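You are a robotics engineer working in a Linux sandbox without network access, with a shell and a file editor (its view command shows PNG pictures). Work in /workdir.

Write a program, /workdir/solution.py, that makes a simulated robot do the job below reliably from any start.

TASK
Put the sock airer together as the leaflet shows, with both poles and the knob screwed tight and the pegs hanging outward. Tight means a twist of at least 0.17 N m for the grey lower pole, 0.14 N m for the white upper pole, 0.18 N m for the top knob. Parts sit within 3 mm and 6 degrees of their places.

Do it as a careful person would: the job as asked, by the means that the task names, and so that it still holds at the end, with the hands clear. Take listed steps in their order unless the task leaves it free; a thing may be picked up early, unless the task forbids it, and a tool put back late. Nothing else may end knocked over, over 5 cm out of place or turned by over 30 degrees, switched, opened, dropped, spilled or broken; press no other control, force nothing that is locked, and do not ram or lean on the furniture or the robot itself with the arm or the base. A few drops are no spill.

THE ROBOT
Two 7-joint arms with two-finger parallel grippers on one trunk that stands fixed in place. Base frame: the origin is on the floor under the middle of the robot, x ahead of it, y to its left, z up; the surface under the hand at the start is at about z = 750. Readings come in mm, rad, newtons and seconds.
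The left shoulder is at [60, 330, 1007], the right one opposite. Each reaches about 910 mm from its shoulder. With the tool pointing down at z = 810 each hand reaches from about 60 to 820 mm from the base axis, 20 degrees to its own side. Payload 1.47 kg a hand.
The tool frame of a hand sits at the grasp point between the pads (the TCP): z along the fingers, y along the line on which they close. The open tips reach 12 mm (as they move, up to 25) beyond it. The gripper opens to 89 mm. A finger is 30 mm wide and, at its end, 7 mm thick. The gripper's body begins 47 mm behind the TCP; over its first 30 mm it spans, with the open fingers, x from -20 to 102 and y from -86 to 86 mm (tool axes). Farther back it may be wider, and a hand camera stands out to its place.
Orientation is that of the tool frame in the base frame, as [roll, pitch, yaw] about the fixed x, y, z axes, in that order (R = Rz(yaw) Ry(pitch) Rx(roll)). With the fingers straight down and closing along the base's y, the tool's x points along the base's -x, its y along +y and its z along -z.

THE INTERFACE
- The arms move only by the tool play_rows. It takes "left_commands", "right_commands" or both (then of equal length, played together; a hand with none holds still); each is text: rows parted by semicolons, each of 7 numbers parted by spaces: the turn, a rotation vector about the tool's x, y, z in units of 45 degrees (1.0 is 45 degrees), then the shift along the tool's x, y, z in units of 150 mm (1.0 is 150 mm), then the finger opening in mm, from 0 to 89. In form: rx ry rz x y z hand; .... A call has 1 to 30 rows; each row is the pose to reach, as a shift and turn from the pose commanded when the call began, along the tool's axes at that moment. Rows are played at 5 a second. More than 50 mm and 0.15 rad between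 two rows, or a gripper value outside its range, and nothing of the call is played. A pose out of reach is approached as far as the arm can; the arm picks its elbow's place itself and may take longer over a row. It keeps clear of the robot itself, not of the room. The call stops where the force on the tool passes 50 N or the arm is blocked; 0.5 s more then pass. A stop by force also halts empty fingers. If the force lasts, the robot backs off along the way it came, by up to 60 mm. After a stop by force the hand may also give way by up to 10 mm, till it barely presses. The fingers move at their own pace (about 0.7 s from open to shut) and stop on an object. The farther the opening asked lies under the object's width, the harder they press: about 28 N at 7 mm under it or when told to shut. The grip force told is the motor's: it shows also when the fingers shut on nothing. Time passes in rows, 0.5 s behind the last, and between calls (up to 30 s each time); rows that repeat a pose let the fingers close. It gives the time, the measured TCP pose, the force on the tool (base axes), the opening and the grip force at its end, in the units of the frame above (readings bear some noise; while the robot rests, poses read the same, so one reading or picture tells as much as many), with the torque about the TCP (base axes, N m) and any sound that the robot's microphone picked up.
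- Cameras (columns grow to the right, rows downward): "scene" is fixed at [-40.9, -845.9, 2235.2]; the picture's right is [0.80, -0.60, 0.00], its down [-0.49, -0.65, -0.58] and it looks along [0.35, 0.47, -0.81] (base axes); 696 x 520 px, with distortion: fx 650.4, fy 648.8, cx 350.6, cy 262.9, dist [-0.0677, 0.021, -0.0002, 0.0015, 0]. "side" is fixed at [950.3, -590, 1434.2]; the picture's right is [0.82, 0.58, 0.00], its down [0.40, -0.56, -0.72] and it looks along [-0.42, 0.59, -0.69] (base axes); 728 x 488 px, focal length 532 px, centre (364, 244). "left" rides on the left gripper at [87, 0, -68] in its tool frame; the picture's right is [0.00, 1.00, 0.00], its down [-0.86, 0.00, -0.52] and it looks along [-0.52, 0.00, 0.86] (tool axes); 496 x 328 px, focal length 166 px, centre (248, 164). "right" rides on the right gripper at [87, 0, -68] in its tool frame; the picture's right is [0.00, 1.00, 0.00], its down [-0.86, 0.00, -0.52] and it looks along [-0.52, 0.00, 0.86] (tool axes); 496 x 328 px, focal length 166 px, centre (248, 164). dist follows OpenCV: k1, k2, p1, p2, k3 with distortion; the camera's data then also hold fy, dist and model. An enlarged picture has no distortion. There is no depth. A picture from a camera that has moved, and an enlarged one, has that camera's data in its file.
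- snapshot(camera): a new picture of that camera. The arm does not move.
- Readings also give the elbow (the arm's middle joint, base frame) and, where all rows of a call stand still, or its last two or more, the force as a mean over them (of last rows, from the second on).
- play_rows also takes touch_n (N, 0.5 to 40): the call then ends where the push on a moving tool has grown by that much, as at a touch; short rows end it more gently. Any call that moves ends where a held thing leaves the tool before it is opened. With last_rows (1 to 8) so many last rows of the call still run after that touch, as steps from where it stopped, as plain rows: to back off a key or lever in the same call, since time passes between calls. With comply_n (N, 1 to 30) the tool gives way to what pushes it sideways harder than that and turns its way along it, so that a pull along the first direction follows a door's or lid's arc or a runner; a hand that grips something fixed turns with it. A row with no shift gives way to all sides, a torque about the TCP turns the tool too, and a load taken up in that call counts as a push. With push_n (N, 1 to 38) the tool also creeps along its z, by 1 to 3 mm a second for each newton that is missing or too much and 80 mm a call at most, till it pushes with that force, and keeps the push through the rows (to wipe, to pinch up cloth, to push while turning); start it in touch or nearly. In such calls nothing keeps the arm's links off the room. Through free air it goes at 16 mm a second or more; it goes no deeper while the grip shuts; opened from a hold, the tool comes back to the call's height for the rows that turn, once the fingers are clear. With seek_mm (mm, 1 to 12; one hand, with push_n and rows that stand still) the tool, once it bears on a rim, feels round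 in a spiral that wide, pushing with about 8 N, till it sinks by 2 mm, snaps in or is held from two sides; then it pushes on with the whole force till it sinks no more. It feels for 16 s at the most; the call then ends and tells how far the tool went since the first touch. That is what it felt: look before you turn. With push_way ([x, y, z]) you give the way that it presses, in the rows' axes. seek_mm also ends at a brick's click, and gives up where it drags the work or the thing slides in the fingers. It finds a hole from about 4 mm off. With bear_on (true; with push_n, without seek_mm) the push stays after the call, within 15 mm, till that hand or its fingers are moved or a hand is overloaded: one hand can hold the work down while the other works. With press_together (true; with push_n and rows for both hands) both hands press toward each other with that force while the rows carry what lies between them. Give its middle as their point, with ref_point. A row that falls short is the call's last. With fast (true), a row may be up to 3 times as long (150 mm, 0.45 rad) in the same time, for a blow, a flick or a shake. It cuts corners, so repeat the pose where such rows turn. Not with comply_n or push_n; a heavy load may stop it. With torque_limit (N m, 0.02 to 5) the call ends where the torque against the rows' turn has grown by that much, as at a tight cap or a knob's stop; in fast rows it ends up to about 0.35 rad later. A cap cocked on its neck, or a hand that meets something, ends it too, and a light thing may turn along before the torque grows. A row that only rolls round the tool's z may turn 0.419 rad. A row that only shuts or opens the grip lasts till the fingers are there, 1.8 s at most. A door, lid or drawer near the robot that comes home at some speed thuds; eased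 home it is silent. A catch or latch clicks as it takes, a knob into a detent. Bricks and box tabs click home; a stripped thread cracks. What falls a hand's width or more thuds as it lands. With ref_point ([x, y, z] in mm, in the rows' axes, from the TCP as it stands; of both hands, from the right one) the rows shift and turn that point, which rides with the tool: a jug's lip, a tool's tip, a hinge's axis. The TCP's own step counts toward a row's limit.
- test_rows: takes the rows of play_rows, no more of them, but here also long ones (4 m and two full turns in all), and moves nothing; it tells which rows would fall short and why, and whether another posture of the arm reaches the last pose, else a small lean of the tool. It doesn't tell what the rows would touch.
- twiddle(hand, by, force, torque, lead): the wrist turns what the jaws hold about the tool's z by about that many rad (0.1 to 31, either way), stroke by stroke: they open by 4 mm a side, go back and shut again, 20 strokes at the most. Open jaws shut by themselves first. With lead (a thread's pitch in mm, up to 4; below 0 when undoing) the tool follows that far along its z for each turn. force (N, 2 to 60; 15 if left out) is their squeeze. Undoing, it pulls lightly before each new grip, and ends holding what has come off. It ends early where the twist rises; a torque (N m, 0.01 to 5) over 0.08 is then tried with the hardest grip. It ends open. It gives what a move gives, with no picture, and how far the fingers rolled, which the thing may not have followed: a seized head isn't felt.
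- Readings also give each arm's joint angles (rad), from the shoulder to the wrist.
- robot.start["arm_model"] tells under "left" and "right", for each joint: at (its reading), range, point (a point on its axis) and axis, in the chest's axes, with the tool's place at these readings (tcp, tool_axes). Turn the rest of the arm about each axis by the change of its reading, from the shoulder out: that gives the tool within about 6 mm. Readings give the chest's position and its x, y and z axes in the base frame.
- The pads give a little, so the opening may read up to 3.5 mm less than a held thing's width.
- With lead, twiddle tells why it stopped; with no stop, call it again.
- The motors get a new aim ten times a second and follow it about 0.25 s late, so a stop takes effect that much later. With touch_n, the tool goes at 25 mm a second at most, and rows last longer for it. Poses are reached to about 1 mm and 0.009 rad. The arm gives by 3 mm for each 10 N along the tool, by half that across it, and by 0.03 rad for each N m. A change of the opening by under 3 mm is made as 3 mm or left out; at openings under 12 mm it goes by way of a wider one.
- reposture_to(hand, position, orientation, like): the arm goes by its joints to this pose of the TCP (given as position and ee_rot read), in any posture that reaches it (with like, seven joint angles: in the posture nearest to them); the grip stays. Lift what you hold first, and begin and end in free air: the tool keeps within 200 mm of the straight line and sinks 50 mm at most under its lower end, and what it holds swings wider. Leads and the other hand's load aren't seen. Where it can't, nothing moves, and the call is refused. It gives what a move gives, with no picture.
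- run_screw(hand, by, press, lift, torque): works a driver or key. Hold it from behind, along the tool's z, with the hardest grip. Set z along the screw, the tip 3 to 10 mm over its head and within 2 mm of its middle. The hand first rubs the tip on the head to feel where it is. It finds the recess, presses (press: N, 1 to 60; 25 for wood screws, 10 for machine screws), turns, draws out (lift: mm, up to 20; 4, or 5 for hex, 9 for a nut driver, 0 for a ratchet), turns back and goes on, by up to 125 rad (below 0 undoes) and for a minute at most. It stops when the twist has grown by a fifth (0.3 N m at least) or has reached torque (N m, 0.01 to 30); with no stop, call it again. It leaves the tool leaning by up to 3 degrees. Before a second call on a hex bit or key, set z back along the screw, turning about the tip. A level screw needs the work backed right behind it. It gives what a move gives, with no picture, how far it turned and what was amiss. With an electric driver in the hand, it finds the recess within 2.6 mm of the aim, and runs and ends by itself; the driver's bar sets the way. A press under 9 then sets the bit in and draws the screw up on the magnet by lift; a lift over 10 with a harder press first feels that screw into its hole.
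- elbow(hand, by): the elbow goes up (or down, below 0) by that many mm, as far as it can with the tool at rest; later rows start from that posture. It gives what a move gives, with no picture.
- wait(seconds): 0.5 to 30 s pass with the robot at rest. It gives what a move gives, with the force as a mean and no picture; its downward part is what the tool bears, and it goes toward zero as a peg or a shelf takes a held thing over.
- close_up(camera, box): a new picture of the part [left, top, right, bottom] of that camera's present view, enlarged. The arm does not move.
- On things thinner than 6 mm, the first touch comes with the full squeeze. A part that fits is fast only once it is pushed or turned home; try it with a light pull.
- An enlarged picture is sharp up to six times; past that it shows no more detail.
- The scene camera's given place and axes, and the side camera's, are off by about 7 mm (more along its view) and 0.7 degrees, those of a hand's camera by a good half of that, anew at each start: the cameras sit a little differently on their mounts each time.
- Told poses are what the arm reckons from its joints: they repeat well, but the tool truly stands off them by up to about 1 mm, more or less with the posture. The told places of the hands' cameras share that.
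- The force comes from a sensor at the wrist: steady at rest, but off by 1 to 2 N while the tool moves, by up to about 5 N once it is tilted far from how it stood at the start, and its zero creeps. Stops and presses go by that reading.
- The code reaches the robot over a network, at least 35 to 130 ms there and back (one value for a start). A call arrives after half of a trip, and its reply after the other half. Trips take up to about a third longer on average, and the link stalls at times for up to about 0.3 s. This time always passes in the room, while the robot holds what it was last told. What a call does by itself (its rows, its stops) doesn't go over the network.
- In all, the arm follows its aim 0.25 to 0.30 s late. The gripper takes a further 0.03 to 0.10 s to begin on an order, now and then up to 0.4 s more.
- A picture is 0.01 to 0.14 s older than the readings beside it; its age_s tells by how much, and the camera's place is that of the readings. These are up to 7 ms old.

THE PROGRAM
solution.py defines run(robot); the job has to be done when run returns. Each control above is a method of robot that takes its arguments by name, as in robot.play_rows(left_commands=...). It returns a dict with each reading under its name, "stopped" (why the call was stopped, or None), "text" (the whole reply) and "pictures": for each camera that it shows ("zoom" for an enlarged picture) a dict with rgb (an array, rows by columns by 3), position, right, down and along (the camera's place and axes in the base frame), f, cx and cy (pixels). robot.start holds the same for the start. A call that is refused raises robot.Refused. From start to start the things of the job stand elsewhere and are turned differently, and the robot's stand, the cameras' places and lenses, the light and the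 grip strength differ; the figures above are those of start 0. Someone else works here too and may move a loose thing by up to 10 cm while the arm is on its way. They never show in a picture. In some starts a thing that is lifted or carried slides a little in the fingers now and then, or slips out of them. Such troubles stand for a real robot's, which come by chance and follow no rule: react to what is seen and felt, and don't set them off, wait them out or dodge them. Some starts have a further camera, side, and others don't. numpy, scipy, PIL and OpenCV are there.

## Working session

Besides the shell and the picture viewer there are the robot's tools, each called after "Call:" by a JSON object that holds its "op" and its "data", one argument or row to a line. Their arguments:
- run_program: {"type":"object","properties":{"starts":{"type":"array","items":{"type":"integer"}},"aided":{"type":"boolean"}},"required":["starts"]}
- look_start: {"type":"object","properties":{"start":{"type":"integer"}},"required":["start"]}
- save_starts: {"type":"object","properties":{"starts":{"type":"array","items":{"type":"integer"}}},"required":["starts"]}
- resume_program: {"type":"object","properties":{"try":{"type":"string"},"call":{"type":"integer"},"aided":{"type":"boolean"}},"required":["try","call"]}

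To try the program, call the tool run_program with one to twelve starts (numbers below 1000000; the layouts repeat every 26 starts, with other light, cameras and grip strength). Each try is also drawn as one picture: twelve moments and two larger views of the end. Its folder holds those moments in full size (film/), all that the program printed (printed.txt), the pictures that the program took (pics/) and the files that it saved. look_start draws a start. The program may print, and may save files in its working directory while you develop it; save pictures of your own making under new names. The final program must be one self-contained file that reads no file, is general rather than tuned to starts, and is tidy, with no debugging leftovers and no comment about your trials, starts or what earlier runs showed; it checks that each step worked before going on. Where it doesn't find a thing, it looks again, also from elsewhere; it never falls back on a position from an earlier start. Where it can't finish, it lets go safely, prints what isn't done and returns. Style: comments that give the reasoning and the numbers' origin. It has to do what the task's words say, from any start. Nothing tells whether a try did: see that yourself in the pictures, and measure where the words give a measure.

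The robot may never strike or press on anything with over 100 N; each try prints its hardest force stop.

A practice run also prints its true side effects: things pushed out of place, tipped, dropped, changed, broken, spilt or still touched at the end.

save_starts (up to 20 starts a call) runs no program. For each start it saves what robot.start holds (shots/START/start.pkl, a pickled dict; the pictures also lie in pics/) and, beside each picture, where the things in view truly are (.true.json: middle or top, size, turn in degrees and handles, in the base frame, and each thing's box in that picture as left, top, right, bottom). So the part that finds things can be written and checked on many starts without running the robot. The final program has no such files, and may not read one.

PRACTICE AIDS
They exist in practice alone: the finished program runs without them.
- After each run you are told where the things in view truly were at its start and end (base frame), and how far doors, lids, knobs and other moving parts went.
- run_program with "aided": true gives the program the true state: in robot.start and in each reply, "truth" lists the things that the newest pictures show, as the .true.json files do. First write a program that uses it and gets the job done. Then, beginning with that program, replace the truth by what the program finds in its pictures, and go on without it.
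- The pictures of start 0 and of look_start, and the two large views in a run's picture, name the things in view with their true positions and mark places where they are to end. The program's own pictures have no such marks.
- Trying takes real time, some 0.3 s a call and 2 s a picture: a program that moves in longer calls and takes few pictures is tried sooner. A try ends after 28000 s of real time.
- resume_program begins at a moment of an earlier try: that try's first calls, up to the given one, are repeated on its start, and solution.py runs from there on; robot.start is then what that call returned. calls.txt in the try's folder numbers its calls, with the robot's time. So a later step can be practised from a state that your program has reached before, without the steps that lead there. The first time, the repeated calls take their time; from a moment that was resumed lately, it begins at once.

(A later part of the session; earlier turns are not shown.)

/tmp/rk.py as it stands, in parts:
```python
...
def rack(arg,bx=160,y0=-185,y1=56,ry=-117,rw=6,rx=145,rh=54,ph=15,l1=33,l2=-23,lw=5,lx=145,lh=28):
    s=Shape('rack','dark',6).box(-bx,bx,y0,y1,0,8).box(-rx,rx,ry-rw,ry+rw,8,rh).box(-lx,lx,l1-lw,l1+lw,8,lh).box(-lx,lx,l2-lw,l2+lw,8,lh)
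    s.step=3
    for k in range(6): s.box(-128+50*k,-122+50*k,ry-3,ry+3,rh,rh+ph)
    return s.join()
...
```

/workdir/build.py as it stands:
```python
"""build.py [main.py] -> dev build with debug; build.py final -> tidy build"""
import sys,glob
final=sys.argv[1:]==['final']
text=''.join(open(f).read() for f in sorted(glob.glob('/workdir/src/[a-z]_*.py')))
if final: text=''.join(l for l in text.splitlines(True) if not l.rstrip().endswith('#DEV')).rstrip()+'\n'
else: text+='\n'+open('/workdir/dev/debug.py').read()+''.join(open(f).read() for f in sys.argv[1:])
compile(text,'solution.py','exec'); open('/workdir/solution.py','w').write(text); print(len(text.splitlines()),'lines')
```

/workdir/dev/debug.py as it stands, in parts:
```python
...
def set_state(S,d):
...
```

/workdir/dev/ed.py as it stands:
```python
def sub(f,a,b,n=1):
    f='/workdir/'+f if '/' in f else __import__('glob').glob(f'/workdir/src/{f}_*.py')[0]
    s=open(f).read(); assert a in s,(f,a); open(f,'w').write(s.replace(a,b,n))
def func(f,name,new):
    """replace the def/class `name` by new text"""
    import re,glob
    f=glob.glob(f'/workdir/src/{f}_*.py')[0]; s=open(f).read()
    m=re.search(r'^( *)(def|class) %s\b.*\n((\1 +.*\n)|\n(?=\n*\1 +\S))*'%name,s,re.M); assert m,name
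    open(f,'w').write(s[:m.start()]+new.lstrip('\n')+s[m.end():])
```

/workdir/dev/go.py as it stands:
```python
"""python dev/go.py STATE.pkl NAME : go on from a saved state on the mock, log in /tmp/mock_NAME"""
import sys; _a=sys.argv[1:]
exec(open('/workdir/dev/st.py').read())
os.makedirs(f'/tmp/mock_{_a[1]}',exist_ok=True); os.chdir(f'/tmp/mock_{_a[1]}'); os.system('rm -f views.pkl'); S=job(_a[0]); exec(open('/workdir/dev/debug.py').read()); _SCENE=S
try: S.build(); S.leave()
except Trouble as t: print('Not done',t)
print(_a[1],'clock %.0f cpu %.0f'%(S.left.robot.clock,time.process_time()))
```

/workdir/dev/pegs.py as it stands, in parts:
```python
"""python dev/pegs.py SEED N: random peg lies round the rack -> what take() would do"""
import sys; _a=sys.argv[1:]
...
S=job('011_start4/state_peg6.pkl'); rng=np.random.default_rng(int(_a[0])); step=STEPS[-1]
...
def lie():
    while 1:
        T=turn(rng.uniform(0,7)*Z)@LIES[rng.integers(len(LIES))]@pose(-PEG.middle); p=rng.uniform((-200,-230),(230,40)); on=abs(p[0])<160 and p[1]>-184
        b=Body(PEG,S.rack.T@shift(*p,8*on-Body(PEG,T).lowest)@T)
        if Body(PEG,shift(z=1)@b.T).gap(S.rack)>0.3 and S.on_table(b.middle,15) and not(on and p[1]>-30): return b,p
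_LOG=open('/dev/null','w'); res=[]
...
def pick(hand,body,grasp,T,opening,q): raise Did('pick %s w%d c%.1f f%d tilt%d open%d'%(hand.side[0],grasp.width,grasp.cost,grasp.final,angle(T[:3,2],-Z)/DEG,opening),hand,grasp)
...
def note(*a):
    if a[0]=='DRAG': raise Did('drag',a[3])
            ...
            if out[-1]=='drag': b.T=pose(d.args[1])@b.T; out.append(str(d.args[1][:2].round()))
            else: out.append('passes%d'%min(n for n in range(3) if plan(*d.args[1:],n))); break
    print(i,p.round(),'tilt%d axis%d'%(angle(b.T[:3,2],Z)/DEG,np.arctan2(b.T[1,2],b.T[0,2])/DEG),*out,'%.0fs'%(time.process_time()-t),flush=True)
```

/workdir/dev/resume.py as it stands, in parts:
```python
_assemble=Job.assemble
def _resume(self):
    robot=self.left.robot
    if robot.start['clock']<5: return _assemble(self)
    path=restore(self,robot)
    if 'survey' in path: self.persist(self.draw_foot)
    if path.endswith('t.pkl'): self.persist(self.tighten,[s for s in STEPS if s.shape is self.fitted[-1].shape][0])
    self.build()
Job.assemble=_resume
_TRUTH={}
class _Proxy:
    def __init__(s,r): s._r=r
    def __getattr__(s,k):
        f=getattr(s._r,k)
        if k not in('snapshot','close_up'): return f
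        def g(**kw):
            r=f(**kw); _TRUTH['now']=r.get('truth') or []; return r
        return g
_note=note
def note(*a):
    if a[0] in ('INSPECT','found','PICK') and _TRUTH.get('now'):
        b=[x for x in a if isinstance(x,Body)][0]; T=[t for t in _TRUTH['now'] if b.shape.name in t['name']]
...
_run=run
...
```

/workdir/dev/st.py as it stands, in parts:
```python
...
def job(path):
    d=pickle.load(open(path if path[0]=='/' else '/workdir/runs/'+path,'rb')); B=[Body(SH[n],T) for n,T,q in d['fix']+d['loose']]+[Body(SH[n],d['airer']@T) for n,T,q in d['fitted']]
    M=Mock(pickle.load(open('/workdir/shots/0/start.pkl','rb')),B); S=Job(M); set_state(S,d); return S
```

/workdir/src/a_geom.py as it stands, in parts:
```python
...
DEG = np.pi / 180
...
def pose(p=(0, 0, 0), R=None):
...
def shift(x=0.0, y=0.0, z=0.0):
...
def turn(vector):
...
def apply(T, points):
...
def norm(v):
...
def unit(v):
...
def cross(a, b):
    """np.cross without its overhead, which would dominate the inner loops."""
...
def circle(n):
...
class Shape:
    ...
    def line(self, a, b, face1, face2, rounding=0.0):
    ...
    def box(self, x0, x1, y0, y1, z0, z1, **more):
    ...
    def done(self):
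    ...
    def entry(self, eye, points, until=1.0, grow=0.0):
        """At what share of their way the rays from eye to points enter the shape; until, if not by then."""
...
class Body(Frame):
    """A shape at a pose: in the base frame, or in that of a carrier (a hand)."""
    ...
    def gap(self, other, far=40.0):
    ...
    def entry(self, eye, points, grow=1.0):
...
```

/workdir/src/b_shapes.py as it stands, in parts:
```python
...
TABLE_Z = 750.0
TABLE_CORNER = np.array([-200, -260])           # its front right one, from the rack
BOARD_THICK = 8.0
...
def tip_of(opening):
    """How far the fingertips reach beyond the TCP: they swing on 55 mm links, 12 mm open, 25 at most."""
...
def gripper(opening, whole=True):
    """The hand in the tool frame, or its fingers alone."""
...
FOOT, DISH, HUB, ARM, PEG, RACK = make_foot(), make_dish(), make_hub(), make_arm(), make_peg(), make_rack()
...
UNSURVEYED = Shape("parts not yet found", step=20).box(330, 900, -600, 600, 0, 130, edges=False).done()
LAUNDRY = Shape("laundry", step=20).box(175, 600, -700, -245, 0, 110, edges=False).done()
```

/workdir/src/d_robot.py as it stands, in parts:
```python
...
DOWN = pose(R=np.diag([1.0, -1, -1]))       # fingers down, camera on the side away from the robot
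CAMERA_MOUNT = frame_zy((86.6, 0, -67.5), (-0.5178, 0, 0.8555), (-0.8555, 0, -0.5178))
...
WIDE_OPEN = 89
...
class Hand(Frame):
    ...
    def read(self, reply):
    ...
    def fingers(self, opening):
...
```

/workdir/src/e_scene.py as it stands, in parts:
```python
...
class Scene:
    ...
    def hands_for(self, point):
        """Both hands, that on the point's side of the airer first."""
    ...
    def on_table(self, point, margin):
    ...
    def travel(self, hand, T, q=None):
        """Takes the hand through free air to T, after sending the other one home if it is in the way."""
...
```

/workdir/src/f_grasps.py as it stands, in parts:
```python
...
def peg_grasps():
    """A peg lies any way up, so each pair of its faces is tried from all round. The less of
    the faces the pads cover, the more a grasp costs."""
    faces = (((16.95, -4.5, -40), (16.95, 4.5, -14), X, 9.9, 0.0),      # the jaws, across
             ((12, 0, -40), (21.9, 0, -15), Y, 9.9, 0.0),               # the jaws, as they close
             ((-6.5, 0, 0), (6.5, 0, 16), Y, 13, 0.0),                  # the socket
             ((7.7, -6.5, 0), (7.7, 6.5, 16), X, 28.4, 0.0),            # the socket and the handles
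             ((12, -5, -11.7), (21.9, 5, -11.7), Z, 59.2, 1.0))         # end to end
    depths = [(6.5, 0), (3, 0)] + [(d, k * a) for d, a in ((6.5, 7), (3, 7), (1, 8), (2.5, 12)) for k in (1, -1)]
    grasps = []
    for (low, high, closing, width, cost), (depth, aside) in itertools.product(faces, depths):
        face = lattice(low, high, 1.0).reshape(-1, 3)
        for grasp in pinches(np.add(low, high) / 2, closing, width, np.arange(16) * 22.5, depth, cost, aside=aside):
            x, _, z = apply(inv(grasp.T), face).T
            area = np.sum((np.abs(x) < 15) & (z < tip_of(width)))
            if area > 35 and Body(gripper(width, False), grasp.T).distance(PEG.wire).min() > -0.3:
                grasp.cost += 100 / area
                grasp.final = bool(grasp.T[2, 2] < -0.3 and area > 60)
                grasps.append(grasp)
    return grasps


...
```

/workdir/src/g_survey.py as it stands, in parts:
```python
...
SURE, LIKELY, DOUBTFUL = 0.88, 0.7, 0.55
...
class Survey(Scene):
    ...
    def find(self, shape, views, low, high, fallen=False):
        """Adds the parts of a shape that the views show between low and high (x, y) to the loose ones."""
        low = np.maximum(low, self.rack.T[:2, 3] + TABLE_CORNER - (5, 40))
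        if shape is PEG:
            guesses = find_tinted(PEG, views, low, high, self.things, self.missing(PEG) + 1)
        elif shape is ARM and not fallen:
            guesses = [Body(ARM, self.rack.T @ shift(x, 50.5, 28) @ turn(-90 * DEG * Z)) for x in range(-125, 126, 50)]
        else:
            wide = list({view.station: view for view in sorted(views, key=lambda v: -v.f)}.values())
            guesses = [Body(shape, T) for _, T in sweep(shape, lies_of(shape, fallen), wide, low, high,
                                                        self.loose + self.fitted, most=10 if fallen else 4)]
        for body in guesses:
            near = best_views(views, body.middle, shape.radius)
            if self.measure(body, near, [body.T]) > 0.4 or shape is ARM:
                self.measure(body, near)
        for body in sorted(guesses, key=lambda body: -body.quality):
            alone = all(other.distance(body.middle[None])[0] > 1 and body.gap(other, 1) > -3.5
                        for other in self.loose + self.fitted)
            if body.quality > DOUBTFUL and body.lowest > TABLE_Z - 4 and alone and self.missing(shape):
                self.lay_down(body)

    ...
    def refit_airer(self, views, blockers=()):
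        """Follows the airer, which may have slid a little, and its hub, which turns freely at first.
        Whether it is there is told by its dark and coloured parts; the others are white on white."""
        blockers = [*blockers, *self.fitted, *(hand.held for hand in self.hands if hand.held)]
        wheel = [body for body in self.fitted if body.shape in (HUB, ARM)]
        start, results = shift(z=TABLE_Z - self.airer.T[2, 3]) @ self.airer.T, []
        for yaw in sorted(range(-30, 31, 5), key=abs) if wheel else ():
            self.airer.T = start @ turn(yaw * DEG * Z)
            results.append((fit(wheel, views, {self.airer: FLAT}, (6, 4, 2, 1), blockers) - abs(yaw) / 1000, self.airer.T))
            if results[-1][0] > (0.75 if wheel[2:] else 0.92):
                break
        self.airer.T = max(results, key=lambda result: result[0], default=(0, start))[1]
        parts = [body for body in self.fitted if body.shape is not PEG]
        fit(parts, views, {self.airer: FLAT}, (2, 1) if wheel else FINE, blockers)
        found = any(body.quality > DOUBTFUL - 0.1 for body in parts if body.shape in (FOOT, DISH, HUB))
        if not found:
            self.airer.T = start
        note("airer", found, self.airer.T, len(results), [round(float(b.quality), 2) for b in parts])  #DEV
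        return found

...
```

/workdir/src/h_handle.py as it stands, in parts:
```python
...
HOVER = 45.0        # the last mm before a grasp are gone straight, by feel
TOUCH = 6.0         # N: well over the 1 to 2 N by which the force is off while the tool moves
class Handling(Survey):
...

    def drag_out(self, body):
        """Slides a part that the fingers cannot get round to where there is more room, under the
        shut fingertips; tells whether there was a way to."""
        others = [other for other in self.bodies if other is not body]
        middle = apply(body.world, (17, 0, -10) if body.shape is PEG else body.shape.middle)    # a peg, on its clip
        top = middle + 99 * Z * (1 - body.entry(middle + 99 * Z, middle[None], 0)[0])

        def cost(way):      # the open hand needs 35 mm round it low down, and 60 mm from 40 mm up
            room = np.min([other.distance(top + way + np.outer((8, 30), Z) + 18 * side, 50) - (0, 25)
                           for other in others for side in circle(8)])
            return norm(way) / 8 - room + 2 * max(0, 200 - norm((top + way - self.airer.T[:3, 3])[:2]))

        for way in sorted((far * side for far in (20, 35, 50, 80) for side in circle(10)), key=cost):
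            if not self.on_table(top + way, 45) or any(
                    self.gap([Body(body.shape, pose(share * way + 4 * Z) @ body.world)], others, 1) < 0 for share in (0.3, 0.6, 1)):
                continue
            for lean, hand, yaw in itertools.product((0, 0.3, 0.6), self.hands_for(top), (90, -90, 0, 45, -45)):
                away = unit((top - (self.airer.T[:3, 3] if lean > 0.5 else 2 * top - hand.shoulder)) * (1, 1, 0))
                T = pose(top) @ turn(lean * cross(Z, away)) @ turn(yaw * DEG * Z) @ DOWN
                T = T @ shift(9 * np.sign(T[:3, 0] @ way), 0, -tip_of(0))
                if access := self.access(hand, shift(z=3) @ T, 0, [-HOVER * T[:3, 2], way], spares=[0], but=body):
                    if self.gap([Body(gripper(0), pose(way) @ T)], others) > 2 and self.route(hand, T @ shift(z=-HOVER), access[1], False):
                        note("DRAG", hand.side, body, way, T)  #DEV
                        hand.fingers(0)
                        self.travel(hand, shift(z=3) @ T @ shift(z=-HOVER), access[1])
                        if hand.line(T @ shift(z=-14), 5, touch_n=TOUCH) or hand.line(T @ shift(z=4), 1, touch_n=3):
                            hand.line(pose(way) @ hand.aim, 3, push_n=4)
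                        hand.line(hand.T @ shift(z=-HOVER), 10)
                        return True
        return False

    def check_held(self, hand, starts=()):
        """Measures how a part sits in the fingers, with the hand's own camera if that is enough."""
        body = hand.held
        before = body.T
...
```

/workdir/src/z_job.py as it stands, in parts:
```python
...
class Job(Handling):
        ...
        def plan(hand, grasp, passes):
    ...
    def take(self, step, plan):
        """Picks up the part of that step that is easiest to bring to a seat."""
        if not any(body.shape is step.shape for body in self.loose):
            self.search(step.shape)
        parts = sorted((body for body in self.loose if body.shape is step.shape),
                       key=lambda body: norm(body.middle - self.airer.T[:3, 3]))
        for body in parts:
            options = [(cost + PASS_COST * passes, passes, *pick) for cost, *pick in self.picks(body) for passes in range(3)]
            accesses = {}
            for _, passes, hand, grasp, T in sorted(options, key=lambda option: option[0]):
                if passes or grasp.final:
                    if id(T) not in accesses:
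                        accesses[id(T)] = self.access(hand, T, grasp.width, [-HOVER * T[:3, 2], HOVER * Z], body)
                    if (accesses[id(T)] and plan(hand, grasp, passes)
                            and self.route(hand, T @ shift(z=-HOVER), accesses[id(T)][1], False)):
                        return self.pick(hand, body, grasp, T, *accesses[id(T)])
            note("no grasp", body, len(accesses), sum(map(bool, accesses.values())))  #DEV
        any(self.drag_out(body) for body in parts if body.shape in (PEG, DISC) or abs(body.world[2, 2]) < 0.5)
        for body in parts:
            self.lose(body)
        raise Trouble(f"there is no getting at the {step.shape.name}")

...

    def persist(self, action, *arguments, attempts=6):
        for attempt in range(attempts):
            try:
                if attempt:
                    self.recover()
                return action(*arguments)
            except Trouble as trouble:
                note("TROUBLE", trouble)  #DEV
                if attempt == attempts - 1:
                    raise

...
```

View /workdir/pics/a.png

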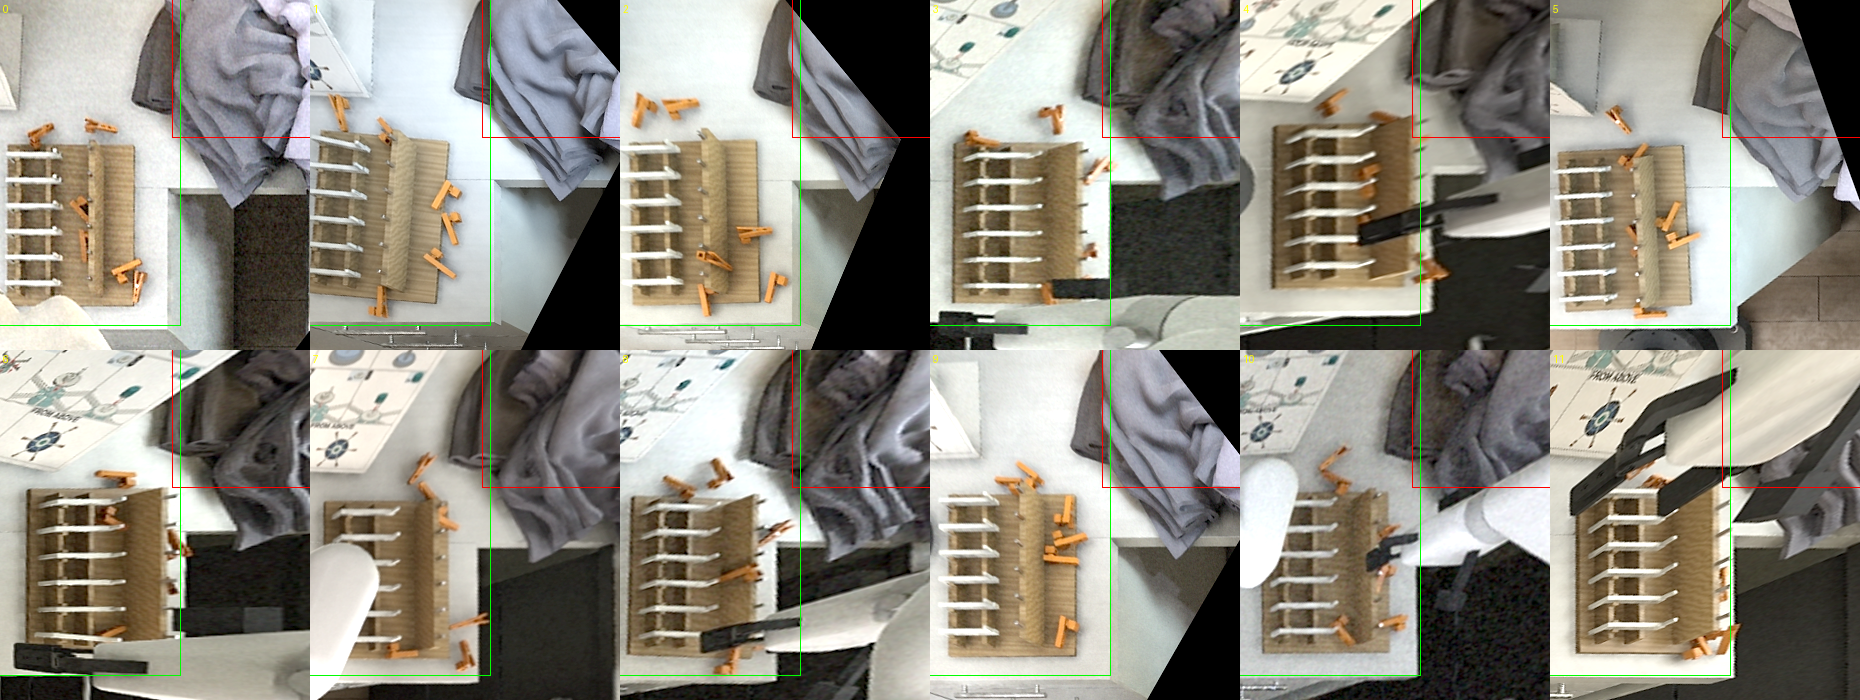

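```bash
cd /workdir && cat > /tmp/e5.py <<'E'
exec(open('/workdir/dev/ed.py').read())
sub('b','''LAUNDRY = Shape("laundry", step=20).box(175, 600, -700, -245, 0, 110, edges=False).done()''',
'''LAUNDRY = (Shape("laundry", step=20).box(230, 600, -700, -170, 0, 30, edges=False)
           .box(90, 600, -700, -270, 0, 30, edges=False).box(240, 600, -700, -290, 0, 110, edges=False).done())''')
sub('b','np.array([-200, -260])','np.array([-200, -240])')
sub('g','TABLE_CORNER - (5, 40))','TABLE_CORNER - (15, 60))')
sub('f','depths = [(6.5, 0), (3, 0)] +','depths = [(6.5, 0), (3, 0), (-1, 0)] +')
func('h','drag_out','''
    def drag_out(self, body):
        """Slides a part that the fingers cannot get round to where they best can, under the shut
        fingertips; tells whether there was a way to."""
        others = [other for other in self.bodies if other is not body]
        middle = apply(body.world, (17, 0, -10) if body.shape is PEG else body.shape.middle)    # a peg, on its clip
        top = middle + 99 * Z * (1 - body.entry(middle + 99 * Z, middle[None], 0)[0])
        picks = sorted(self.picks(body), key=lambda pick: pick[0])[:75:3]

        def gain(way):
            path = (Body(body.shape, pose(share * way + 4 * Z) @ body.world) for share in (0.3, 0.6, 1))
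            if self.edge_distance(top + way) < min(45, self.edge_distance(top)) or self.gap(list(path), others, 1) < 0:
                return -np.inf
            room = [self.gap([Body(gripper(min(WIDE_OPEN, round(grasp.width + 14))), pose(way + 3 * Z) @ T)], others, 5, 3)
                    for _, _, grasp, T in picks]
            return np.sum(np.array(room) > 3) - norm(way) / 20

        ways = sorted(((gain(far * side), far * side) for far in (20, 35, 55, 80) for side in circle(12)), key=lambda w: -w[0])
        for (worth, way), lean in itertools.product(ways[:12], (0, 0.3, 0.6)):
            for hand, yaw in itertools.product(self.hands_for(top), (90, -90, 0, 45, -45)) if worth > -np.inf else ():
                toward = unit((top - self.airer.T[:3, 3] if lean > 0.5 else hand.shoulder - top) * (1, 1, 0))
                T = pose(top) @ turn(lean * cross(Z, toward)) @ turn(yaw * DEG * Z) @ DOWN
                T = T @ shift(9 * np.sign(T[:3, 0] @ (toward if lean else way)), 0, -tip_of(0))
                access = self.access(hand, shift(z=3) @ T, 0, [-HOVER * T[:3, 2], way], spares=[0], but=body)
                if access and self.gap([Body(gripper(0), pose(way + 3 * Z) @ T)], others) > 2:
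                    note("DRAG", hand.side, body, way, T, worth)  #DEV
                    hand.fingers(0)
                    self.travel(hand, shift(z=3) @ T @ shift(z=-HOVER), access[1])
                    if hand.line(T @ shift(z=-14), 5, touch_n=TOUCH) or hand.line(T @ shift(z=4), 1, touch_n=3):
                        hand.line(pose(way) @ hand.aim, 3, push_n=4)
                    hand.line(hand.T @ shift(z=-HOVER), 10)
                    return True
        return False
''')
func('e','on_table','''
    def edge_distance(self, point):
        """How far a point lies within the table's near edges."""
        return min(point[:2] - self.rack.T[:2, 3] - TABLE_CORNER)
''')
sub('z','''for cost, *pick in self.picks(body) for passes in range(3)]''','''for cost, *pick in self.picks(body) for passes in range(4)]''')
sub('z','''                    if (accesses[id(T)] and plan(hand, grasp, passes)
''','''                    # For want of a plan with up to two passes, the part is taken to be set down in the open.
                    if (accesses[id(T)] and (passes == 3 or plan(hand, grasp, passes))
''')
sub('dev/pegs.py',"S.on_table(b.middle,15)","S.edge_distance(b.middle)>10 and min(b.gap(o) for o in S.fixtures if o is not S.rack)>10")
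sub('dev/pegs.py',"min(n for n in range(3) if plan(*d.args[1:],n))","min(n for n in range(4) if n==3 or plan(*d.args[1:],n))")
E
python /tmp/e5.py && python build.py dev/resume.py && (timeout 550 python dev/pegs.py 1 160 > /tmp/p1.txt 2>&1 & timeout 550 python dev/pegs.py 2 160 > /tmp/p2.txt 2>&1; wait); cat /tmp/p[12].txt | wc -l; cat /tmp/p[12].txt | grep -o "passes." | sort | uniq -c; grep -h "drag\|NONE\|rror\|passes3" /tmp/p[12].txt; cat /tmp/p[12].txt | grep -o " w[0-9]* c" | sort | uniq -c
```

```text
2082 lines
320
    193 passes0
    120 passes1
      4 passes2
      2 passes3
9 [-19. -50.] tilt65 axis-29 drag [  9. -34.] pick r w9 c0.5 f1 tilt1 open24 passes0 1s
11 [ 97. -95.] tilt65 axis-172 drag [53. 14.] pick r w9 c0.5 f1 tilt1 open34 passes0 1s
28 [ -25. -149.] tilt65 axis-26 drag [ -9. -34.] pick r w9 c0.5 f1 tilt1 open34 passes0 1s
66 [182. -94.] tilt65 axis55 drag [ 25. -25.] pick r w9 c0.5 f1 tilt1 open24 passes0 1s
68 [ -13. -153.] tilt65 axis-151 drag [ -9. -34.] pick r w9 c0.5 f1 tilt1 open34 passes0 1s
71 [-122. -152.] tilt65 axis-167 drag [  9. -34.] pick r w9 c0.5 f1 tilt1 open34 passes0 1s
80 [ 65. -92.] tilt65 axis150 drag [77. 21.] pick r w9 c0.7 f1 tilt1 open18 passes0 1s
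102 [-55. -99.] tilt85 axis30 drag [ 9. 34.] pick r w9 c1.0 f1 tilt18 open34 passes0 1s
133 [-45. -99.] tilt89 axis-8 pick r w59 c2.4 f0 tilt0 open83 passes3 9s
143 [  94. -150.] tilt65 axis-30 drag [  9. -34.] pick r w9 c0.5 f1 tilt1 open34 passes0 1s
157 [ -2. -83.] tilt65 axis33 drag [ 5. 19.] pick r w9 c0.7 f1 tilt1 open18 passes0 1s
7 [-122.  -67.] tilt65 axis-111 drag [ 14. -14.] pick r w9 c0.5 f1 tilt1 open34 passes0 1s
16 [  2. -71.] tilt65 axis98 drag [34.  9.] pick r w9 c0.5 f1 tilt1 open34 passes0 1s
18 [ 91. -97.] tilt85 axis150 drag [77. 21.] pick r w9 c0.5 f1 tilt18 open34 passes0 1s
20 [ -95. -104.] tilt65 axis176 drag [39. 39.] pick r w9 c0.7 f1 tilt1 open24 passes0 1s
46 [   2. -140.] tilt65 axis-17 drag [-14. -53.] pick r w9 c0.5 f1 tilt1 open34 passes0 1s
52 [-96. -71.] tilt65 axis97 drag [-53.  14.] pick r w9 c0.5 f1 tilt1 open34 passes0 1s
56 [-171.   33.] tilt85 axis115 NONE 0s
101 [-125. -138.] tilt65 axis0 drag [-25. -25.] pick r w9 c0.5 f1 tilt1 open34 passes0 1s
105 [-120. -145.] tilt65 axis-170 drag [ -9. -34.] pick r w9 c0.5 f1 tilt1 open24 passes0 1s
106 [ 51. -90.] tilt89 axis-4 pick r w59 c2.1 f0 tilt0 open83 passes3 10s
115 [ 171. -194.] tilt65 axis-80 drag [19.  5.] pick r w9 c0.5 f1 tilt1 open24 passes0 0s
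140 [-100. -151.] tilt86 axis-165 drag [ -9. -34.] pick r w28 c0.8 f1 tilt41 open52 passes0 1s
154 [ 188. -188.] tilt65 axis131 drag [21. 77.] pick r w9 c0.7 f1 tilt20 open34 passes0 0s
     42  w13 c
     47  w28 c
      8  w59 c
    222  w9 c
```

```bash
cd /workdir && cat > /tmp/e6.py <<'E'
exec(open('/workdir/dev/ed.py').read())
sub('h','''        ways = sorted(((gain(far * side), far * side) for far in (20, 35, 55, 80) for side in circle(12)), key=lambda w: -w[0])
''','''        ways = [far * (self.rack.T @ turn(yaw * DEG * Z))[:3, 0] for far in (20, 35, 55, 80) for yaw in range(0, 360, 30)]
        ways = sorted(zip(map(gain, ways), ways), key=lambda way: -way[0])
''')
E
python /tmp/e6.py && python build.py dev/resume.py; ./ev b | cut -c1-170 | head -12; (timeout 570 python dev/go.py /tmp/s0_lock1.pkl a 2>&1 | tail & timeout 570 python dev/go.py 011_start4/state_knob1.pkl b 2>&1 | tail; wait)
```

```text
2083 lines
[0 0 1 p0] === SAVED lock1
[0 0 1 p0] PICK left <lock disc [477.2 184.9 758.8] tilt1.3 yaw-0.0 q0.80> w 28 cost 0.50 True T([480.75 180.98 793.3] [166.5 -60.8 14.4]) 52
[5 7 1 p1] hover 0.79 [-1.12 1.19 0.03] 1.33
[11 15 2 p2] held 0.78 T([0.08 0.15 0.24] [0.1 0.1 -1.4])
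[11 15 2 p2] FIT left lock disc [0. 0. 185.] T([463.58 -0.18 969.44] [167.3 -55.3 14.9])
[23 40 8 p5] airer 0.49 T([458.5 3.37 748.98] [0. -0. -36.8]) 13 [0.7, 0.49, 0.09, 0.61, 0.49, 0.56, 0.42, 0.46, 0.45, 0.44, 0.45]
[30 50 22 p7] airer 0.56 T([458.17 3.41 748.72] [0. -0. -36.8]) 13 [0.52, 0.42, 0.1, 0.76, 0.52, 0.58, 0.61, 0.62, 0.34, 0.58, 0.57]
[31 52 23 p7] TROUBLE the lock disc is not where it was
[41 67 26 p10] held 0.55 T([0.72 -0.11 0.9] [0. -3.1 13.1])
[41 67 26 p10] SET DOWN left lock disc T([490.75 427.91 788.53] [166.5 -60.9 18.8])
[48 81 27 p10] LOST <lock disc [488.4 431.5 752.1] tilt0.0 yaw-0.0 q0.55>
[48 81 27 p10] TROUBLE how the lock disc sits in the fingers is not to be seen
Not done the airer is not where it was
b clock 278 cpu 86
Not done the airer is not where it was
a clock 560 cpu 136
```

```bash
cd /workdir && ./ev b | grep -v "hover\|held\|SAVED" | cut -c1-170 | head -24; echo; ./ev a "SAVED peg6" | grep -v "hover\|held\|SAVED" | cut -c1-170 | head -44
```

```text
[0 0 1 p0] PICK left <knob [558.6 117.4 758.1] tilt0.5 yaw-0.0 q0.90> w 30.40 cost 0.50 True T([561.78 114.39 791.93] [165.8 -60.4 14.6]) 54
[4 6 1 p1] LOST <knob [556.3 116.1 758.1] tilt0.5 yaw0.0 q0.41>
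[4 6 1 p1] TROUBLE the knob is not where it was
[11 14 2 p4] found <knob [555.2 115.9 755.6] tilt0.7 yaw-0.0 q0.83>
[11 14 3 p4] PICK left <knob [555.2 115.9 755.6] tilt0.7 yaw-0.0 q0.83> w 30.40 cost 0.50 True T([558.72 113.5 789.38] [164.8 -59.9 14.2]) 54
[28 40 6 p8] FIT left knob [0. 0. 201.] T([478.5 -48.19 987.61] [165.5 -55. 14.3])
[42 62 10 p11] airer False T([472.46 -48.44 750.] [-0. 0. 3.]) 13 [0.25, 0.2, 0.0, 0.15, 0.3, 0.31, 0.55, 0.19, 0.04, 0.05, 0.09, 0.12]
[51 77 17 p13] airer False T([472.46 -48.44 750.] [-0. 0. 3.]) 13 [0.0, 0.04, 0.04, 0.12, 0.17, 0.37, 0.63, 0.16, 0.07, 0.04, 0.09, 0.13]
[59 86 21 p16] airer True T([474.5 -41.93 750.9] [-0. 0. 3.]) 13 [0.56, 0.5, 0.74, 0.56, 0.59, 0.56, 0.44, 0.35, 0.56, 0.78, 0.79, 0.51]
[59 86 21 p16] TROUBLE the airer is not where it was
[61 88 22 p17] FIT left knob [0. 0. 201.] T([480.56 -41.74 988.71] [165.6 -54.9 14.3])
[73 104 26 p20] airer False T([474.5 -41.93 750.] [-0. 0. 3.]) 13 [0.25, 0.04, 0.43, 0.74, 0.22, 0.49, 0.75, 0.09, 0.27, 0.53, 0.5, 0.47]
[79 115 31 p22] airer False T([474.5 -41.93 750.] [-0. 0. 3.]) 13 [0.2, 0.04, 0.43, 0.4, 0.24, 0.28, 0.57, 0.06, 0.32, 0.49, 0.26, 0.32]
[90 130 35 p25] airer True T([477.28 -52.84 749.65] [-0. 0. 2.9]) 13 [0.32, 0.36, 0.49, 0.34, 0.51, 0.78, 0.21, 0.46, 0.18, 0.48, 0.58, 0.49]
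[90 130 35 p25] TROUBLE the airer is not where it was
[92 131 36 p26] FIT left knob [0. 0. 201.] T([483.38 -52.71 987.53] [165.6 -55.1 14.3])
[105 150 40 p29] airer False T([477.28 -52.84 750.] [-0. 0. 2.9]) 13 [0.16, 0.27, 0.0, 0.0, 0.24, 0.51, 0.35, 0.29, 0.06, 0.47, 0.23, 0.33]
[115 165 48 p31] airer False T([477.28 -52.84 750.] [-0. 0. 2.9]) 13 [0.21, 0.25, 0.0, 0.26, 0.19, 0.58, 0.47, 0.01, 0.21, 0.58, 0.35, 0.33]
[123 182 52 p34] airer True T([474.19 -40.67 751.02] [-0. 0. 3.1]) 13 [0.42, 0.4, 0.34, 0.36, 0.48, 0.42, 0.49, 0.58, 0.54, 0.51, 0.53, 0.41]
[123 182 52 p34] TROUBLE the airer is not where it was
[125 184 52 p35] FIT left knob [0. 0. 201.] T([480.32 -40.58 988.95] [165.7 -54.9 14.3])
[138 203 57 p38] airer False T([474.19 -40.67 750.] [-0. 0. 3.1]) 13 [0.24, 0.07, 0.0, 0.17, 0.1, 0.55, 0.68, 0.04, 0.12, 0.26, 0.52, 0.13]
[149 224 66 p40] airer False T([474.19 -40.67 750.] [-0. 0. 3.1]) 13 [0.25, 0.0, 0.0, 0.33, 0.24, 0.62, 0.81, 0.18, 0.48, 0.28, 0.46, 0.26]
[157 234 71 p43] airer True T([474.33 -41.88 751.3] [-0. 0. 3.2]) 13 [0.55, 0.52, 0.84, 0.57, 0.64, 0.47, 0.51, 0.49, 0.6, 0.86, 0.89, 0.54]

[123 216 66 p31] PICK right <peg [541.4 -276.6 766.1] tilt85.1 yaw93.6 q0.91> w 9.90 cost 0.79 False T([519.07 -255.58 789.48] [167.1 4.6 7.8]) 18
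[133 229 67 p33] PASS right peg to w 13 T([-7. 0. 26.54] [0. 180. 0.]) True T([477.93 -70.29 1052.94] [-32.6 70.6 162.3])
[142 242 68 p35] passing 0.64 T([0.15 -0.34 -0.22] [0.8 -0.9 1.2])
[156 261 72 p38] FIT left peg [60. -103.92 185.] T([437.23 -85.89 962.61] [133.9 118.6 -0.8])
[168 281 76 p41] airer False T([454.27 25.31 750.] [-0. 0. -37.9]) 13 [0.0, 0.07, 0.0, 0.0, 0.17, 0.0, 0.0, 0.83, 0.0, 0.0, 0.73, 0.19, 0.0]
[175 292 81 p43] airer True T([456.12 24.19 749.97] [-0. 0. -39.]) 13 [0.44, 0.59, 0.0, 0.58, 0.42, 0.0, 0.0, 0.88, 0.0, 0.24, 0.57, 0.27, 0.0]
[175 292 83 p43] lined up 5 0.72 T([0.63 -2.72 0.62] [-0.7 1. -0.3]) base 0.84 T([1.26 0.14 -0.28] [0.7 -0.3 0.4]) 749.74
[178 298 83 p43] proud [0.02 0.03 -0.96] [0. 0. 0.]
[183 301 83 p45] airer True T([454.57 24.93 749.66] [-0. 0. -38.4]) 1 [0.62, 0.76, 0.0, 0.67, 0.74, 0.0, 0.0, 0.0, 0.0, 0.0, 0.81, 0.0, 0.0]
[183 301 83 p45] INSPECT <peg [439.6 -96.6 935.3] tilt0.7 yaw-99.1 q0.92> T([1.27 2.45 0.27] [-0.2 -0.1 -1.]) z 185.6
[183 301 84 p45] no grasp <peg [610. -262.6 764.7] tilt86.0 yaw132.5 q0.96> 510 0
[183 301 84 p45] PICK right <peg [735.7 -168.1 763.] tilt56.2 yaw-34.9 q0.85> w 9.90 cost 0.53 True T([764.89 -188.35 781.26] [168. -52.5 16.5]) 34
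[197 324 85 p47] FIT right peg [120. 0. 185.] T([575.86 -71.26 915.07] [-145.6 50.7 60.3])
[206 337 87 p50] airer False T([454.57 24.93 750.] [-0. 0. -38.4]) 13 [0.0, 0.0, 0.0, 0.85, 0.04, 0.52, 0.07, 0.64, 0.0, 0.25, 0.92, 0.0, 0.0]
[219 357 91 p52] airer False T([454.57 24.93 750.] [-0. 0. -38.4]) 13 [0.0, 0.03, 0.0, 0.42, 0.03, 0.23, 0.0, 0.59, 0.0, 0.39, 0.49, 0.0, 0.0]
[226 366 95 p55] airer True T([454.73 26.71 750.06] [-0. 0. -38.3]) 13 [0.86, 0.69, 0.83, 0.74, 0.93, 0.9, 0.47, 0.5, 0.9, 0.72, 0.85, 0.76, 0.94]
[226 366 95 p55] TROUBLE the airer is not where it was
[228 367 96 p56] FIT right peg [120. 0. 185.] T([576.12 -69.15 915.4] [-145.7 50.6 60.3])
[237 379 98 p59] airer False T([454.73 26.71 750.] [-0. 0. -38.3]) 13 [0.0, 0.13, 0.0, 0.84, 0.09, 0.52, 0.22, 0.41, 0.0, 0.3, 0.81, 0.0, 0.0]
[244 390 103 p61] airer False T([454.73 26.71 750.] [-0. 0. -38.3]) 13 [0.0, 0.18, 0.0, 0.29, 0.04, 0.25, 0.14, 0.63, 0.0, 0.3, 0.73, 0.0, 0.0]
[255 406 104 p64] airer True T([455.01 26.6 749.98] [0. 0. -38.3]) 1 [0.97, 0.7, 0.81, 0.85, 0.95, 0.7, 0.73, 0.65, 0.89, 0.86, 0.59, 0.75, 0.96]
[255 406 104 p64] TROUBLE the airer is not where it was
[257 408 104 p65] FIT right peg [120. 0. 185.] T([576.38 -69.11 915.3] [-145.7 50.5 60.2])
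[265 417 107 p68] airer False T([455.01 26.6 750.] [0. 0. -38.3]) 13 [0.0, 0.12, 0.0, 0.85, 0.09, 0.52, 0.22, 0.39, 0.0, 0.3, 0.81, 0.0, 0.0]
[272 429 111 p70] airer False T([455.01 26.6 750.] [0. 0. -38.3]) 13 [0.0, 0.18, 0.0, 0.03, 0.04, 0.26, 0.14, 0.64, 0.0, 0.3, 0.67, 0.0, 0.0]
[283 444 112 p73] airer True T([455. 26.61 749.98] [0. 0. -38.3]) 1 [0.97, 0.72, 0.81, 0.85, 0.95, 0.72, 0.73, 0.66, 0.89, 0.86, 0.58, 0.73, 0.95]
[283 444 112 p73] TROUBLE the airer is not where it was
[285 446 112 p74] FIT right peg [120. 0. 185.] T([576.31 -69.01 915.32] [-145.7 50.5 60.2])
[293 456 115 p77] airer False T([455. 26.61 750.] [0. 0. -38.3]) 13 [0.0, 0.12, 0.0, 0.85, 0.09, 0.52, 0.2, 0.42, 0.0, 0.3, 0.78, 0.0, 0.0]
[300 467 119 p79] airer False T([455. 26.61 750.] [0. 0. -38.3]) 13 [0.0, 0.18, 0.0, 0.13, 0.04, 0.2, 0.14, 0.63, 0.0, 0.35, 0.56, 0.0, 0.0]
[311 483 120 p82] airer True T([455. 26.64 749.98] [0. 0. -38.3]) 1 [0.97, 0.71, 0.81, 0.85, 0.95, 0.73, 0.74, 0.64, 0.9, 0.87, 0.58, 0.74, 0.95]
[311 483 120 p82] TROUBLE the airer is not where it was
[313 484 120 p83] FIT right peg [120. 0. 185.] T([576.21 -68.92 915.36] [-145.8 50.5 60.2])
[321 494 123 p86] airer False T([455. 26.64 750.] [0. 0. -38.3]) 13 [0.0, 0.12, 0.0, 0.85, 0.09, 0.61, 0.23, 0.43, 0.0, 0.3, 0.81, 0.0, 0.0]
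[328 505 126 p88] airer False T([455. 26.64 750.] [0. 0. -38.3]) 13 [0.0, 0.21, 0.0, 0.36, 0.04, 0.29, 0.15, 0.65, 0.0, 0.3, 0.51, 0.0, 0.0]
[339 521 127 p91] airer True T([454.98 26.62 749.97] [0. 0. -38.3]) 1 [0.97, 0.72, 0.81, 0.85, 0.95, 0.72, 0.75, 0.66, 0.9, 0.86, 0.59, 0.72, 0.96]
[339 521 127 p91] TROUBLE the airer is not where it was
[341 522 128 p92] FIT right peg [120. 0. 185.] T([576.09 -68.9 915.41] [-145.8 50.6 60.1])
[349 532 130 p95] airer False T([454.98 26.62 750.] [0. 0. -38.3]) 13 [0.0, 0.12, 0.0, 0.85, 0.09, 0.53, 0.23, 0.41, 0.0, 0.3, 0.81, 0.0, 0.0]
[356 543 135 p97] airer False T([454.98 26.62 750.] [0. 0. -38.3]) 13 [0.0, 0.18, 0.0, 0.42, 0.04, 0.28, 0.14, 0.64, 0.0, 0.32, 0.74, 0.0, 0.0]
[367 559 136 p100] airer True T([454.97 26.63 749.95] [0. 0. -38.3]) 1 [0.98, 0.72, 0.81, 0.85, 0.94, 0.71, 0.75, 0.68, 0.9, 0.85, 0.57, 0.74, 0.95]
[367 559 136 p100] TROUBLE the airer is not where it was
```

```bash
cd /workdir && cat > /tmp/e7.py <<'E'
exec(open('/workdir/dev/ed.py').read())
sub('g','''        found = any(body.quality > DOUBTFUL - 0.1 for body in parts if body.shape in (FOOT, DISH, HUB))''',
'''        found = any(body.quality > (LIKELY if body.shape.tint == "white" else DOUBTFUL) for body in parts)''')
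sub('g','''        Whether it is there is told by its dark and coloured parts; the others are white on white."""''','''        It counts as there if one of its parts shows clearly: many edges are white on white."""''')
sub('dev/st.py','set_state(S,d); return S','set_state(S,d)\n    for h in S.hands: h.mount.T,h.gains,h.opening=CAMERA_MOUNT,1.,89\n    return S')
sub('z','attempts=6','attempts=8')
E
python /tmp/e7.py && python build.py dev/resume.py; cp /tmp/mock_a/state_peg6.pkl /tmp/s0_peg6.pkl; (timeout 570 python dev/go.py /tmp/s0_peg6.pkl a 2>&1 | tail & timeout 570 python dev/go.py 011_start4/state_knob1.pkl b 2>&1 | tail; wait); for m in a b; do ./ev $m | grep -v "hover\|held\|SAVED\|airer\|proud \|found" | sed -E 's/T\((\[[^]]*\])[^)]*\)/\1/g' | cut -c1-130 | head -50; echo; done
```

```text
2083 lines
Not done no clear way for the right hand
b clock 58 cpu 10
MOCK HIT 207 right peg -2.3
MOCK HIT 220 right peg -2.9
MOCK HIT 233 right peg -2.9
MOCK HIT 246 right peg -2.9
MOCK HIT 259 right peg -2.9
MOCK HIT 272 right peg -2.9
MOCK HIT 285 right peg -2.9
MOCK HIT 298 right peg -2.9
Not done there is no getting at the peg
a clock 458 cpu 52
[0 0 1 p0] PICK right <peg [541.4 -276.6 766.1] tilt85.1 yaw93.6 q0.91> w 9.90 cost 0.79 False [519.07 -255.58 789.48] 18
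[10 15 2 p2] PASS right peg to w 13 [-7. 0. 26.54] True [477.93 -70.14 1052.86]
[17 27 2 p4] passing 0.91 [-0.02 -0.2 -0.05]
[24 36 3 p5] FIT left peg [60. -103.92 185.] [438.67 -86.57 961.78]
[39 61 6 p8] lined up 3 0.87 [0.06 -0.08 -0.17] base 0.96 [0.1 -0.03 0.] 750.28
[47 70 6 p10] INSPECT <peg [437.7 -93.6 935.4] tilt0.3 yaw-98.1 q0.88> [-0.06 0.02 0.09] z 185.2
[47 70 7 p10] no grasp <peg [610. -262.6 764.7] tilt86.0 yaw132.5 q0.96> 510 0
[47 70 7 p10] PICK right <peg [735.7 -168.1 763.] tilt56.2 yaw-34.9 q0.85> w 9.90 cost 0.53 True [764.89 -188.35 781.26] 34
[61 93 8 p12] FIT right peg [120. 0. 185.] [576.35 -70.12 915.88]
[71 108 11 p15] lined up 3 0.88 [-0.14 -0.01 0.11] base 0.95 [-0. -0.05 0.1] 750.26
[79 117 13 p17] INSPECT <peg [549.2 -48.6 935.3] tilt0.8 yaw-37.5 q0.93> [0.21 -0.03 -0.09] z 185.1
[79 117 13 p17] no grasp <peg [610. -262.6 764.7] tilt86.0 yaw132.5 q0.96> 510 0
[79 117 14 p17] PICK right <peg [465.9 -343.7 765.1] tilt85.3 yaw28.1 q0.90> w 28.40 cost 0.59 False [469.31 -334.86 787.7] 42
[91 134 14 p19] PASS right peg to w 9.90 [16.95 19.72 -26.41] True [457.55 -74.53 1054.67]
[101 151 15 p21] passing 0.92 [-0.02 0.24 0.11]
[108 160 15 p22] FIT left peg [60. 103.92 185.] [574.19 94.73 908.52]
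[118 173 16 p25] lined up 3 0.91 [0.01 0.16 0.36] base 0.87 [0.02 0.03 0.16] 750.49
[126 183 17 p27] INSPECT <peg [565.5 70.5 935.5] tilt0.5 yaw22.1 q0.93> [-0.05 -0.29 -0.05] z 185.2
[126 183 17 p27] no grasp <peg [610. -262.6 764.7] tilt86.0 yaw132.5 q0.96> 510 0
[126 183 19 p27] PICK right <peg [464.2 -372.5 756.] tilt66.7 yaw164.0 q0.93> w 9.90 cost 1.08 True [425.58 -360.94 784.52] 34
[138 199 21 p29] PASS right peg to w 13 [-7. 0. 26.54] True [471.72 -62.81 1055.23]
[146 214 22 p31] passing 0.91 [-0.15 -0.06 -0.18]
[153 223 22 p32] FIT left peg [-60. -103.92 185.] [349.64 -17.08 961.85]
[163 237 23 p35] lined up 3 0.88 [-0.03 -0.16 -0.12] base 0.77 [0.09 -0.02 0.04] 750.41
[171 246 23 p37] INSPECT <peg [343.1 -19.9 935.4] tilt0.2 yaw-158.5 q0.88> [0.12 0.06 -0.04] z 185.1
[171 246 24 p37] no grasp <peg [610. -262.6 764.7] tilt86.0 yaw132.5 q0.96> 510 0
[171 246 32 p37] PICK right <peg [763.7 -275.3 755.9] tilt66.1 yaw-92.6 q0.90> w 9.90 cost 1.39 True [762.14 -310.4 785.54] 18
[182 262 32 p39] FIT right peg [-120. 0. 185.] [327.03 124.62 915.13]
[192 277 35 p42] lined up 3 0.87 [0.03 -0.01 0.39] base 0.93 [0.09 -0.06 0.03] 750.42
[200 287 36 p44] INSPECT <peg [359.4 99.2 935.7] tilt0.1 yaw142.1 q0.92> [0.22 0.09 0.15] z 185.4
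[200 287 36 p44] no grasp <peg [610. -262.6 764.7] tilt86.0 yaw132.5 q0.96> 510 0
[200 287 36 p44] DRAG right <peg [610. -262.6 764.7] tilt86.0 yaw132.5 q0.96> [17.49 30.32 -0.] [597.54 -250.42 794.54] 2.25
[208 306 37 p44] LOST <peg [610. -262.6 764.7] tilt86.0 yaw132.5 q0.96>
[208 306 37 p44] TROUBLE there is no getting at the peg
[215 313 38 p47] no grasp <peg [610.1 -262.6 764.8] tilt85.7 yaw132.5 q0.91> 512 0
[215 313 39 p47] DRAG right <peg [610.1 -262.6 764.8] tilt85.7 yaw132.5 q0.91> [17.49 30.32 -0.] [597.59 -250.39 794.69] 2.25
[221 328 39 p47] LOST <peg [610.1 -262.6 764.8] tilt85.7 yaw132.5 q0.91>
[221 328 39 p47] TROUBLE there is no getting at the peg
[228 335 41 p50] no grasp <peg [610. -262.6 764.8] tilt85.8 yaw132.5 q0.91> 510 0
[228 335 41 p50] DRAG right <peg [610. -262.6 764.8] tilt85.8 yaw132.5 q0.91> [17.49 30.32 -0.] [597.56 -250.4 794.7] 1.25
[234 349 41 p50] LOST <peg [610. -262.6 764.8] tilt85.8 yaw132.5 q0.91>
[234 349 41 p50] TROUBLE there is no getting at the peg
[241 357 43 p53] no grasp <peg [610. -262.6 764.8] tilt85.8 yaw132.5 q0.91> 510 0
[241 357 43 p53] DRAG right <peg [610. -262.6 764.8] tilt85.8 yaw132.5 q0.91> [17.49 30.32 -0.] [597.56 -250.4 794.74] 1.25
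[247 371 43 p53] LOST <peg [610. -262.6 764.8] tilt85.8 yaw132.5 q0.91>
[247 371 43 p53] TROUBLE there is no getting at the peg
[254 379 45 p56] no grasp <peg [610. -262.6 764.8] tilt85.8 yaw132.5 q0.91> 510 0
[254 379 45 p56] DRAG right <peg [610. -262.6 764.8] tilt85.8 yaw132.5 q0.91> [17.49 30.32 -0.] [597.55 -250.4 794.73] 2.25
[260 393 45 p56] LOST <peg [610. -262.6 764.8] tilt85.8 yaw132.5 q0.91>
[260 393 45 p56] TROUBLE there is no getting at the peg

[0 0 1 p0] PICK left <knob [558.6 117.4 758.1] tilt0.5 yaw-0.0 q0.90> w 30.40 cost 0.50 True [561.78 114.39 791.93] 54
[10 14 2 p2] FIT left knob [0. 0. 201.] [475.95 -51.03 984.81]
[27 41 4 p5] lined up 3 0.95 [-0.01 0.07 -0.09] base 0.75 [-0.56 -0.74 0.94] 749.84
[35 50 5 p7] INSPECT <knob [472.6 -48.4 950.8] tilt0.5 yaw3.0 q0.92> [-0.03 0.1 -0.91] z 201.0
[36 52 5 p7] no way [343.7 -48.4 997.2] [1.41 -0.22 0. 2.77 -1.69 1.47 2.55] 25 85.00 [350. -440. 1080.] [-0.36 -0.57 0. 2.24 0. 1
[36 52 5 p7] TROUBLE no clear way for the right hand
[37 53 6 p7] no way [343.7 -48.4 997.2] [1.41 -0.22 0. 2.77 -1.69 1.47 2.55] 25 85.00 [350. -440. 1080.] [-0.36 -0.57 0. 2.24 0. 1
[37 53 6 p7] TROUBLE no clear way for the right hand
[38 53 7 p7] no way [343.7 -48.4 997.2] [1.41 -0.22 0. 2.77 -1.69 1.47 2.55] 25 85.00 [350. -440. 1080.] [-0.36 -0.57 0. 2.24 0. 1
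[38 53 7 p7] TROUBLE no clear way for the right hand
[39 54 7 p7] no way [343.7 -48.4 997.2] [1.41 -0.22 0. 2.77 -1.69 1.47 2.55] 25 85.00 [350. -440. 1080.] [-0.36 -0.57 0. 2.24 0. 1
[39 54 7 p7] TROUBLE no clear way for the right hand
[40 55 8 p7] no way [343.7 -48.4 997.2] [1.41 -0.22 0. 2.77 -1.69 1.47 2.55] 25 85.00 [350. -440. 1080.] [-0.36 -0.57 0. 2.24 0. 1
[40 55 8 p7] TROUBLE no clear way for the right hand
[41 56 9 p7] no way [343.7 -48.4 997.2] [1.41 -0.22 0. 2.77 -1.69 1.47 2.55] 25 85.00 [350. -440. 1080.] [-0.36 -0.57 0. 2.24 0. 1
[41 56 9 p7] TROUBLE no clear way for the right hand
[42 57 10 p7] no way [343.7 -48.4 997.2] [1.41 -0.22 0. 2.77 -1.69 1.47 2.55] 25 85.00 [350. -440. 1080.] [-0.36 -0.57 0. 2.24 0. 
[42 57 10 p7] TROUBLE no clear way for the right hand
[43 58 10 p7] no way [343.7 -48.4 997.2] [1.41 -0.22 0. 2.77 -1.69 1.47 2.55] 25 85.00 [350. -440. 1080.] [-0.36 -0.57 0. 2.24 0. 
[43 58 10 p7] TROUBLE no clear way for the right hand
```

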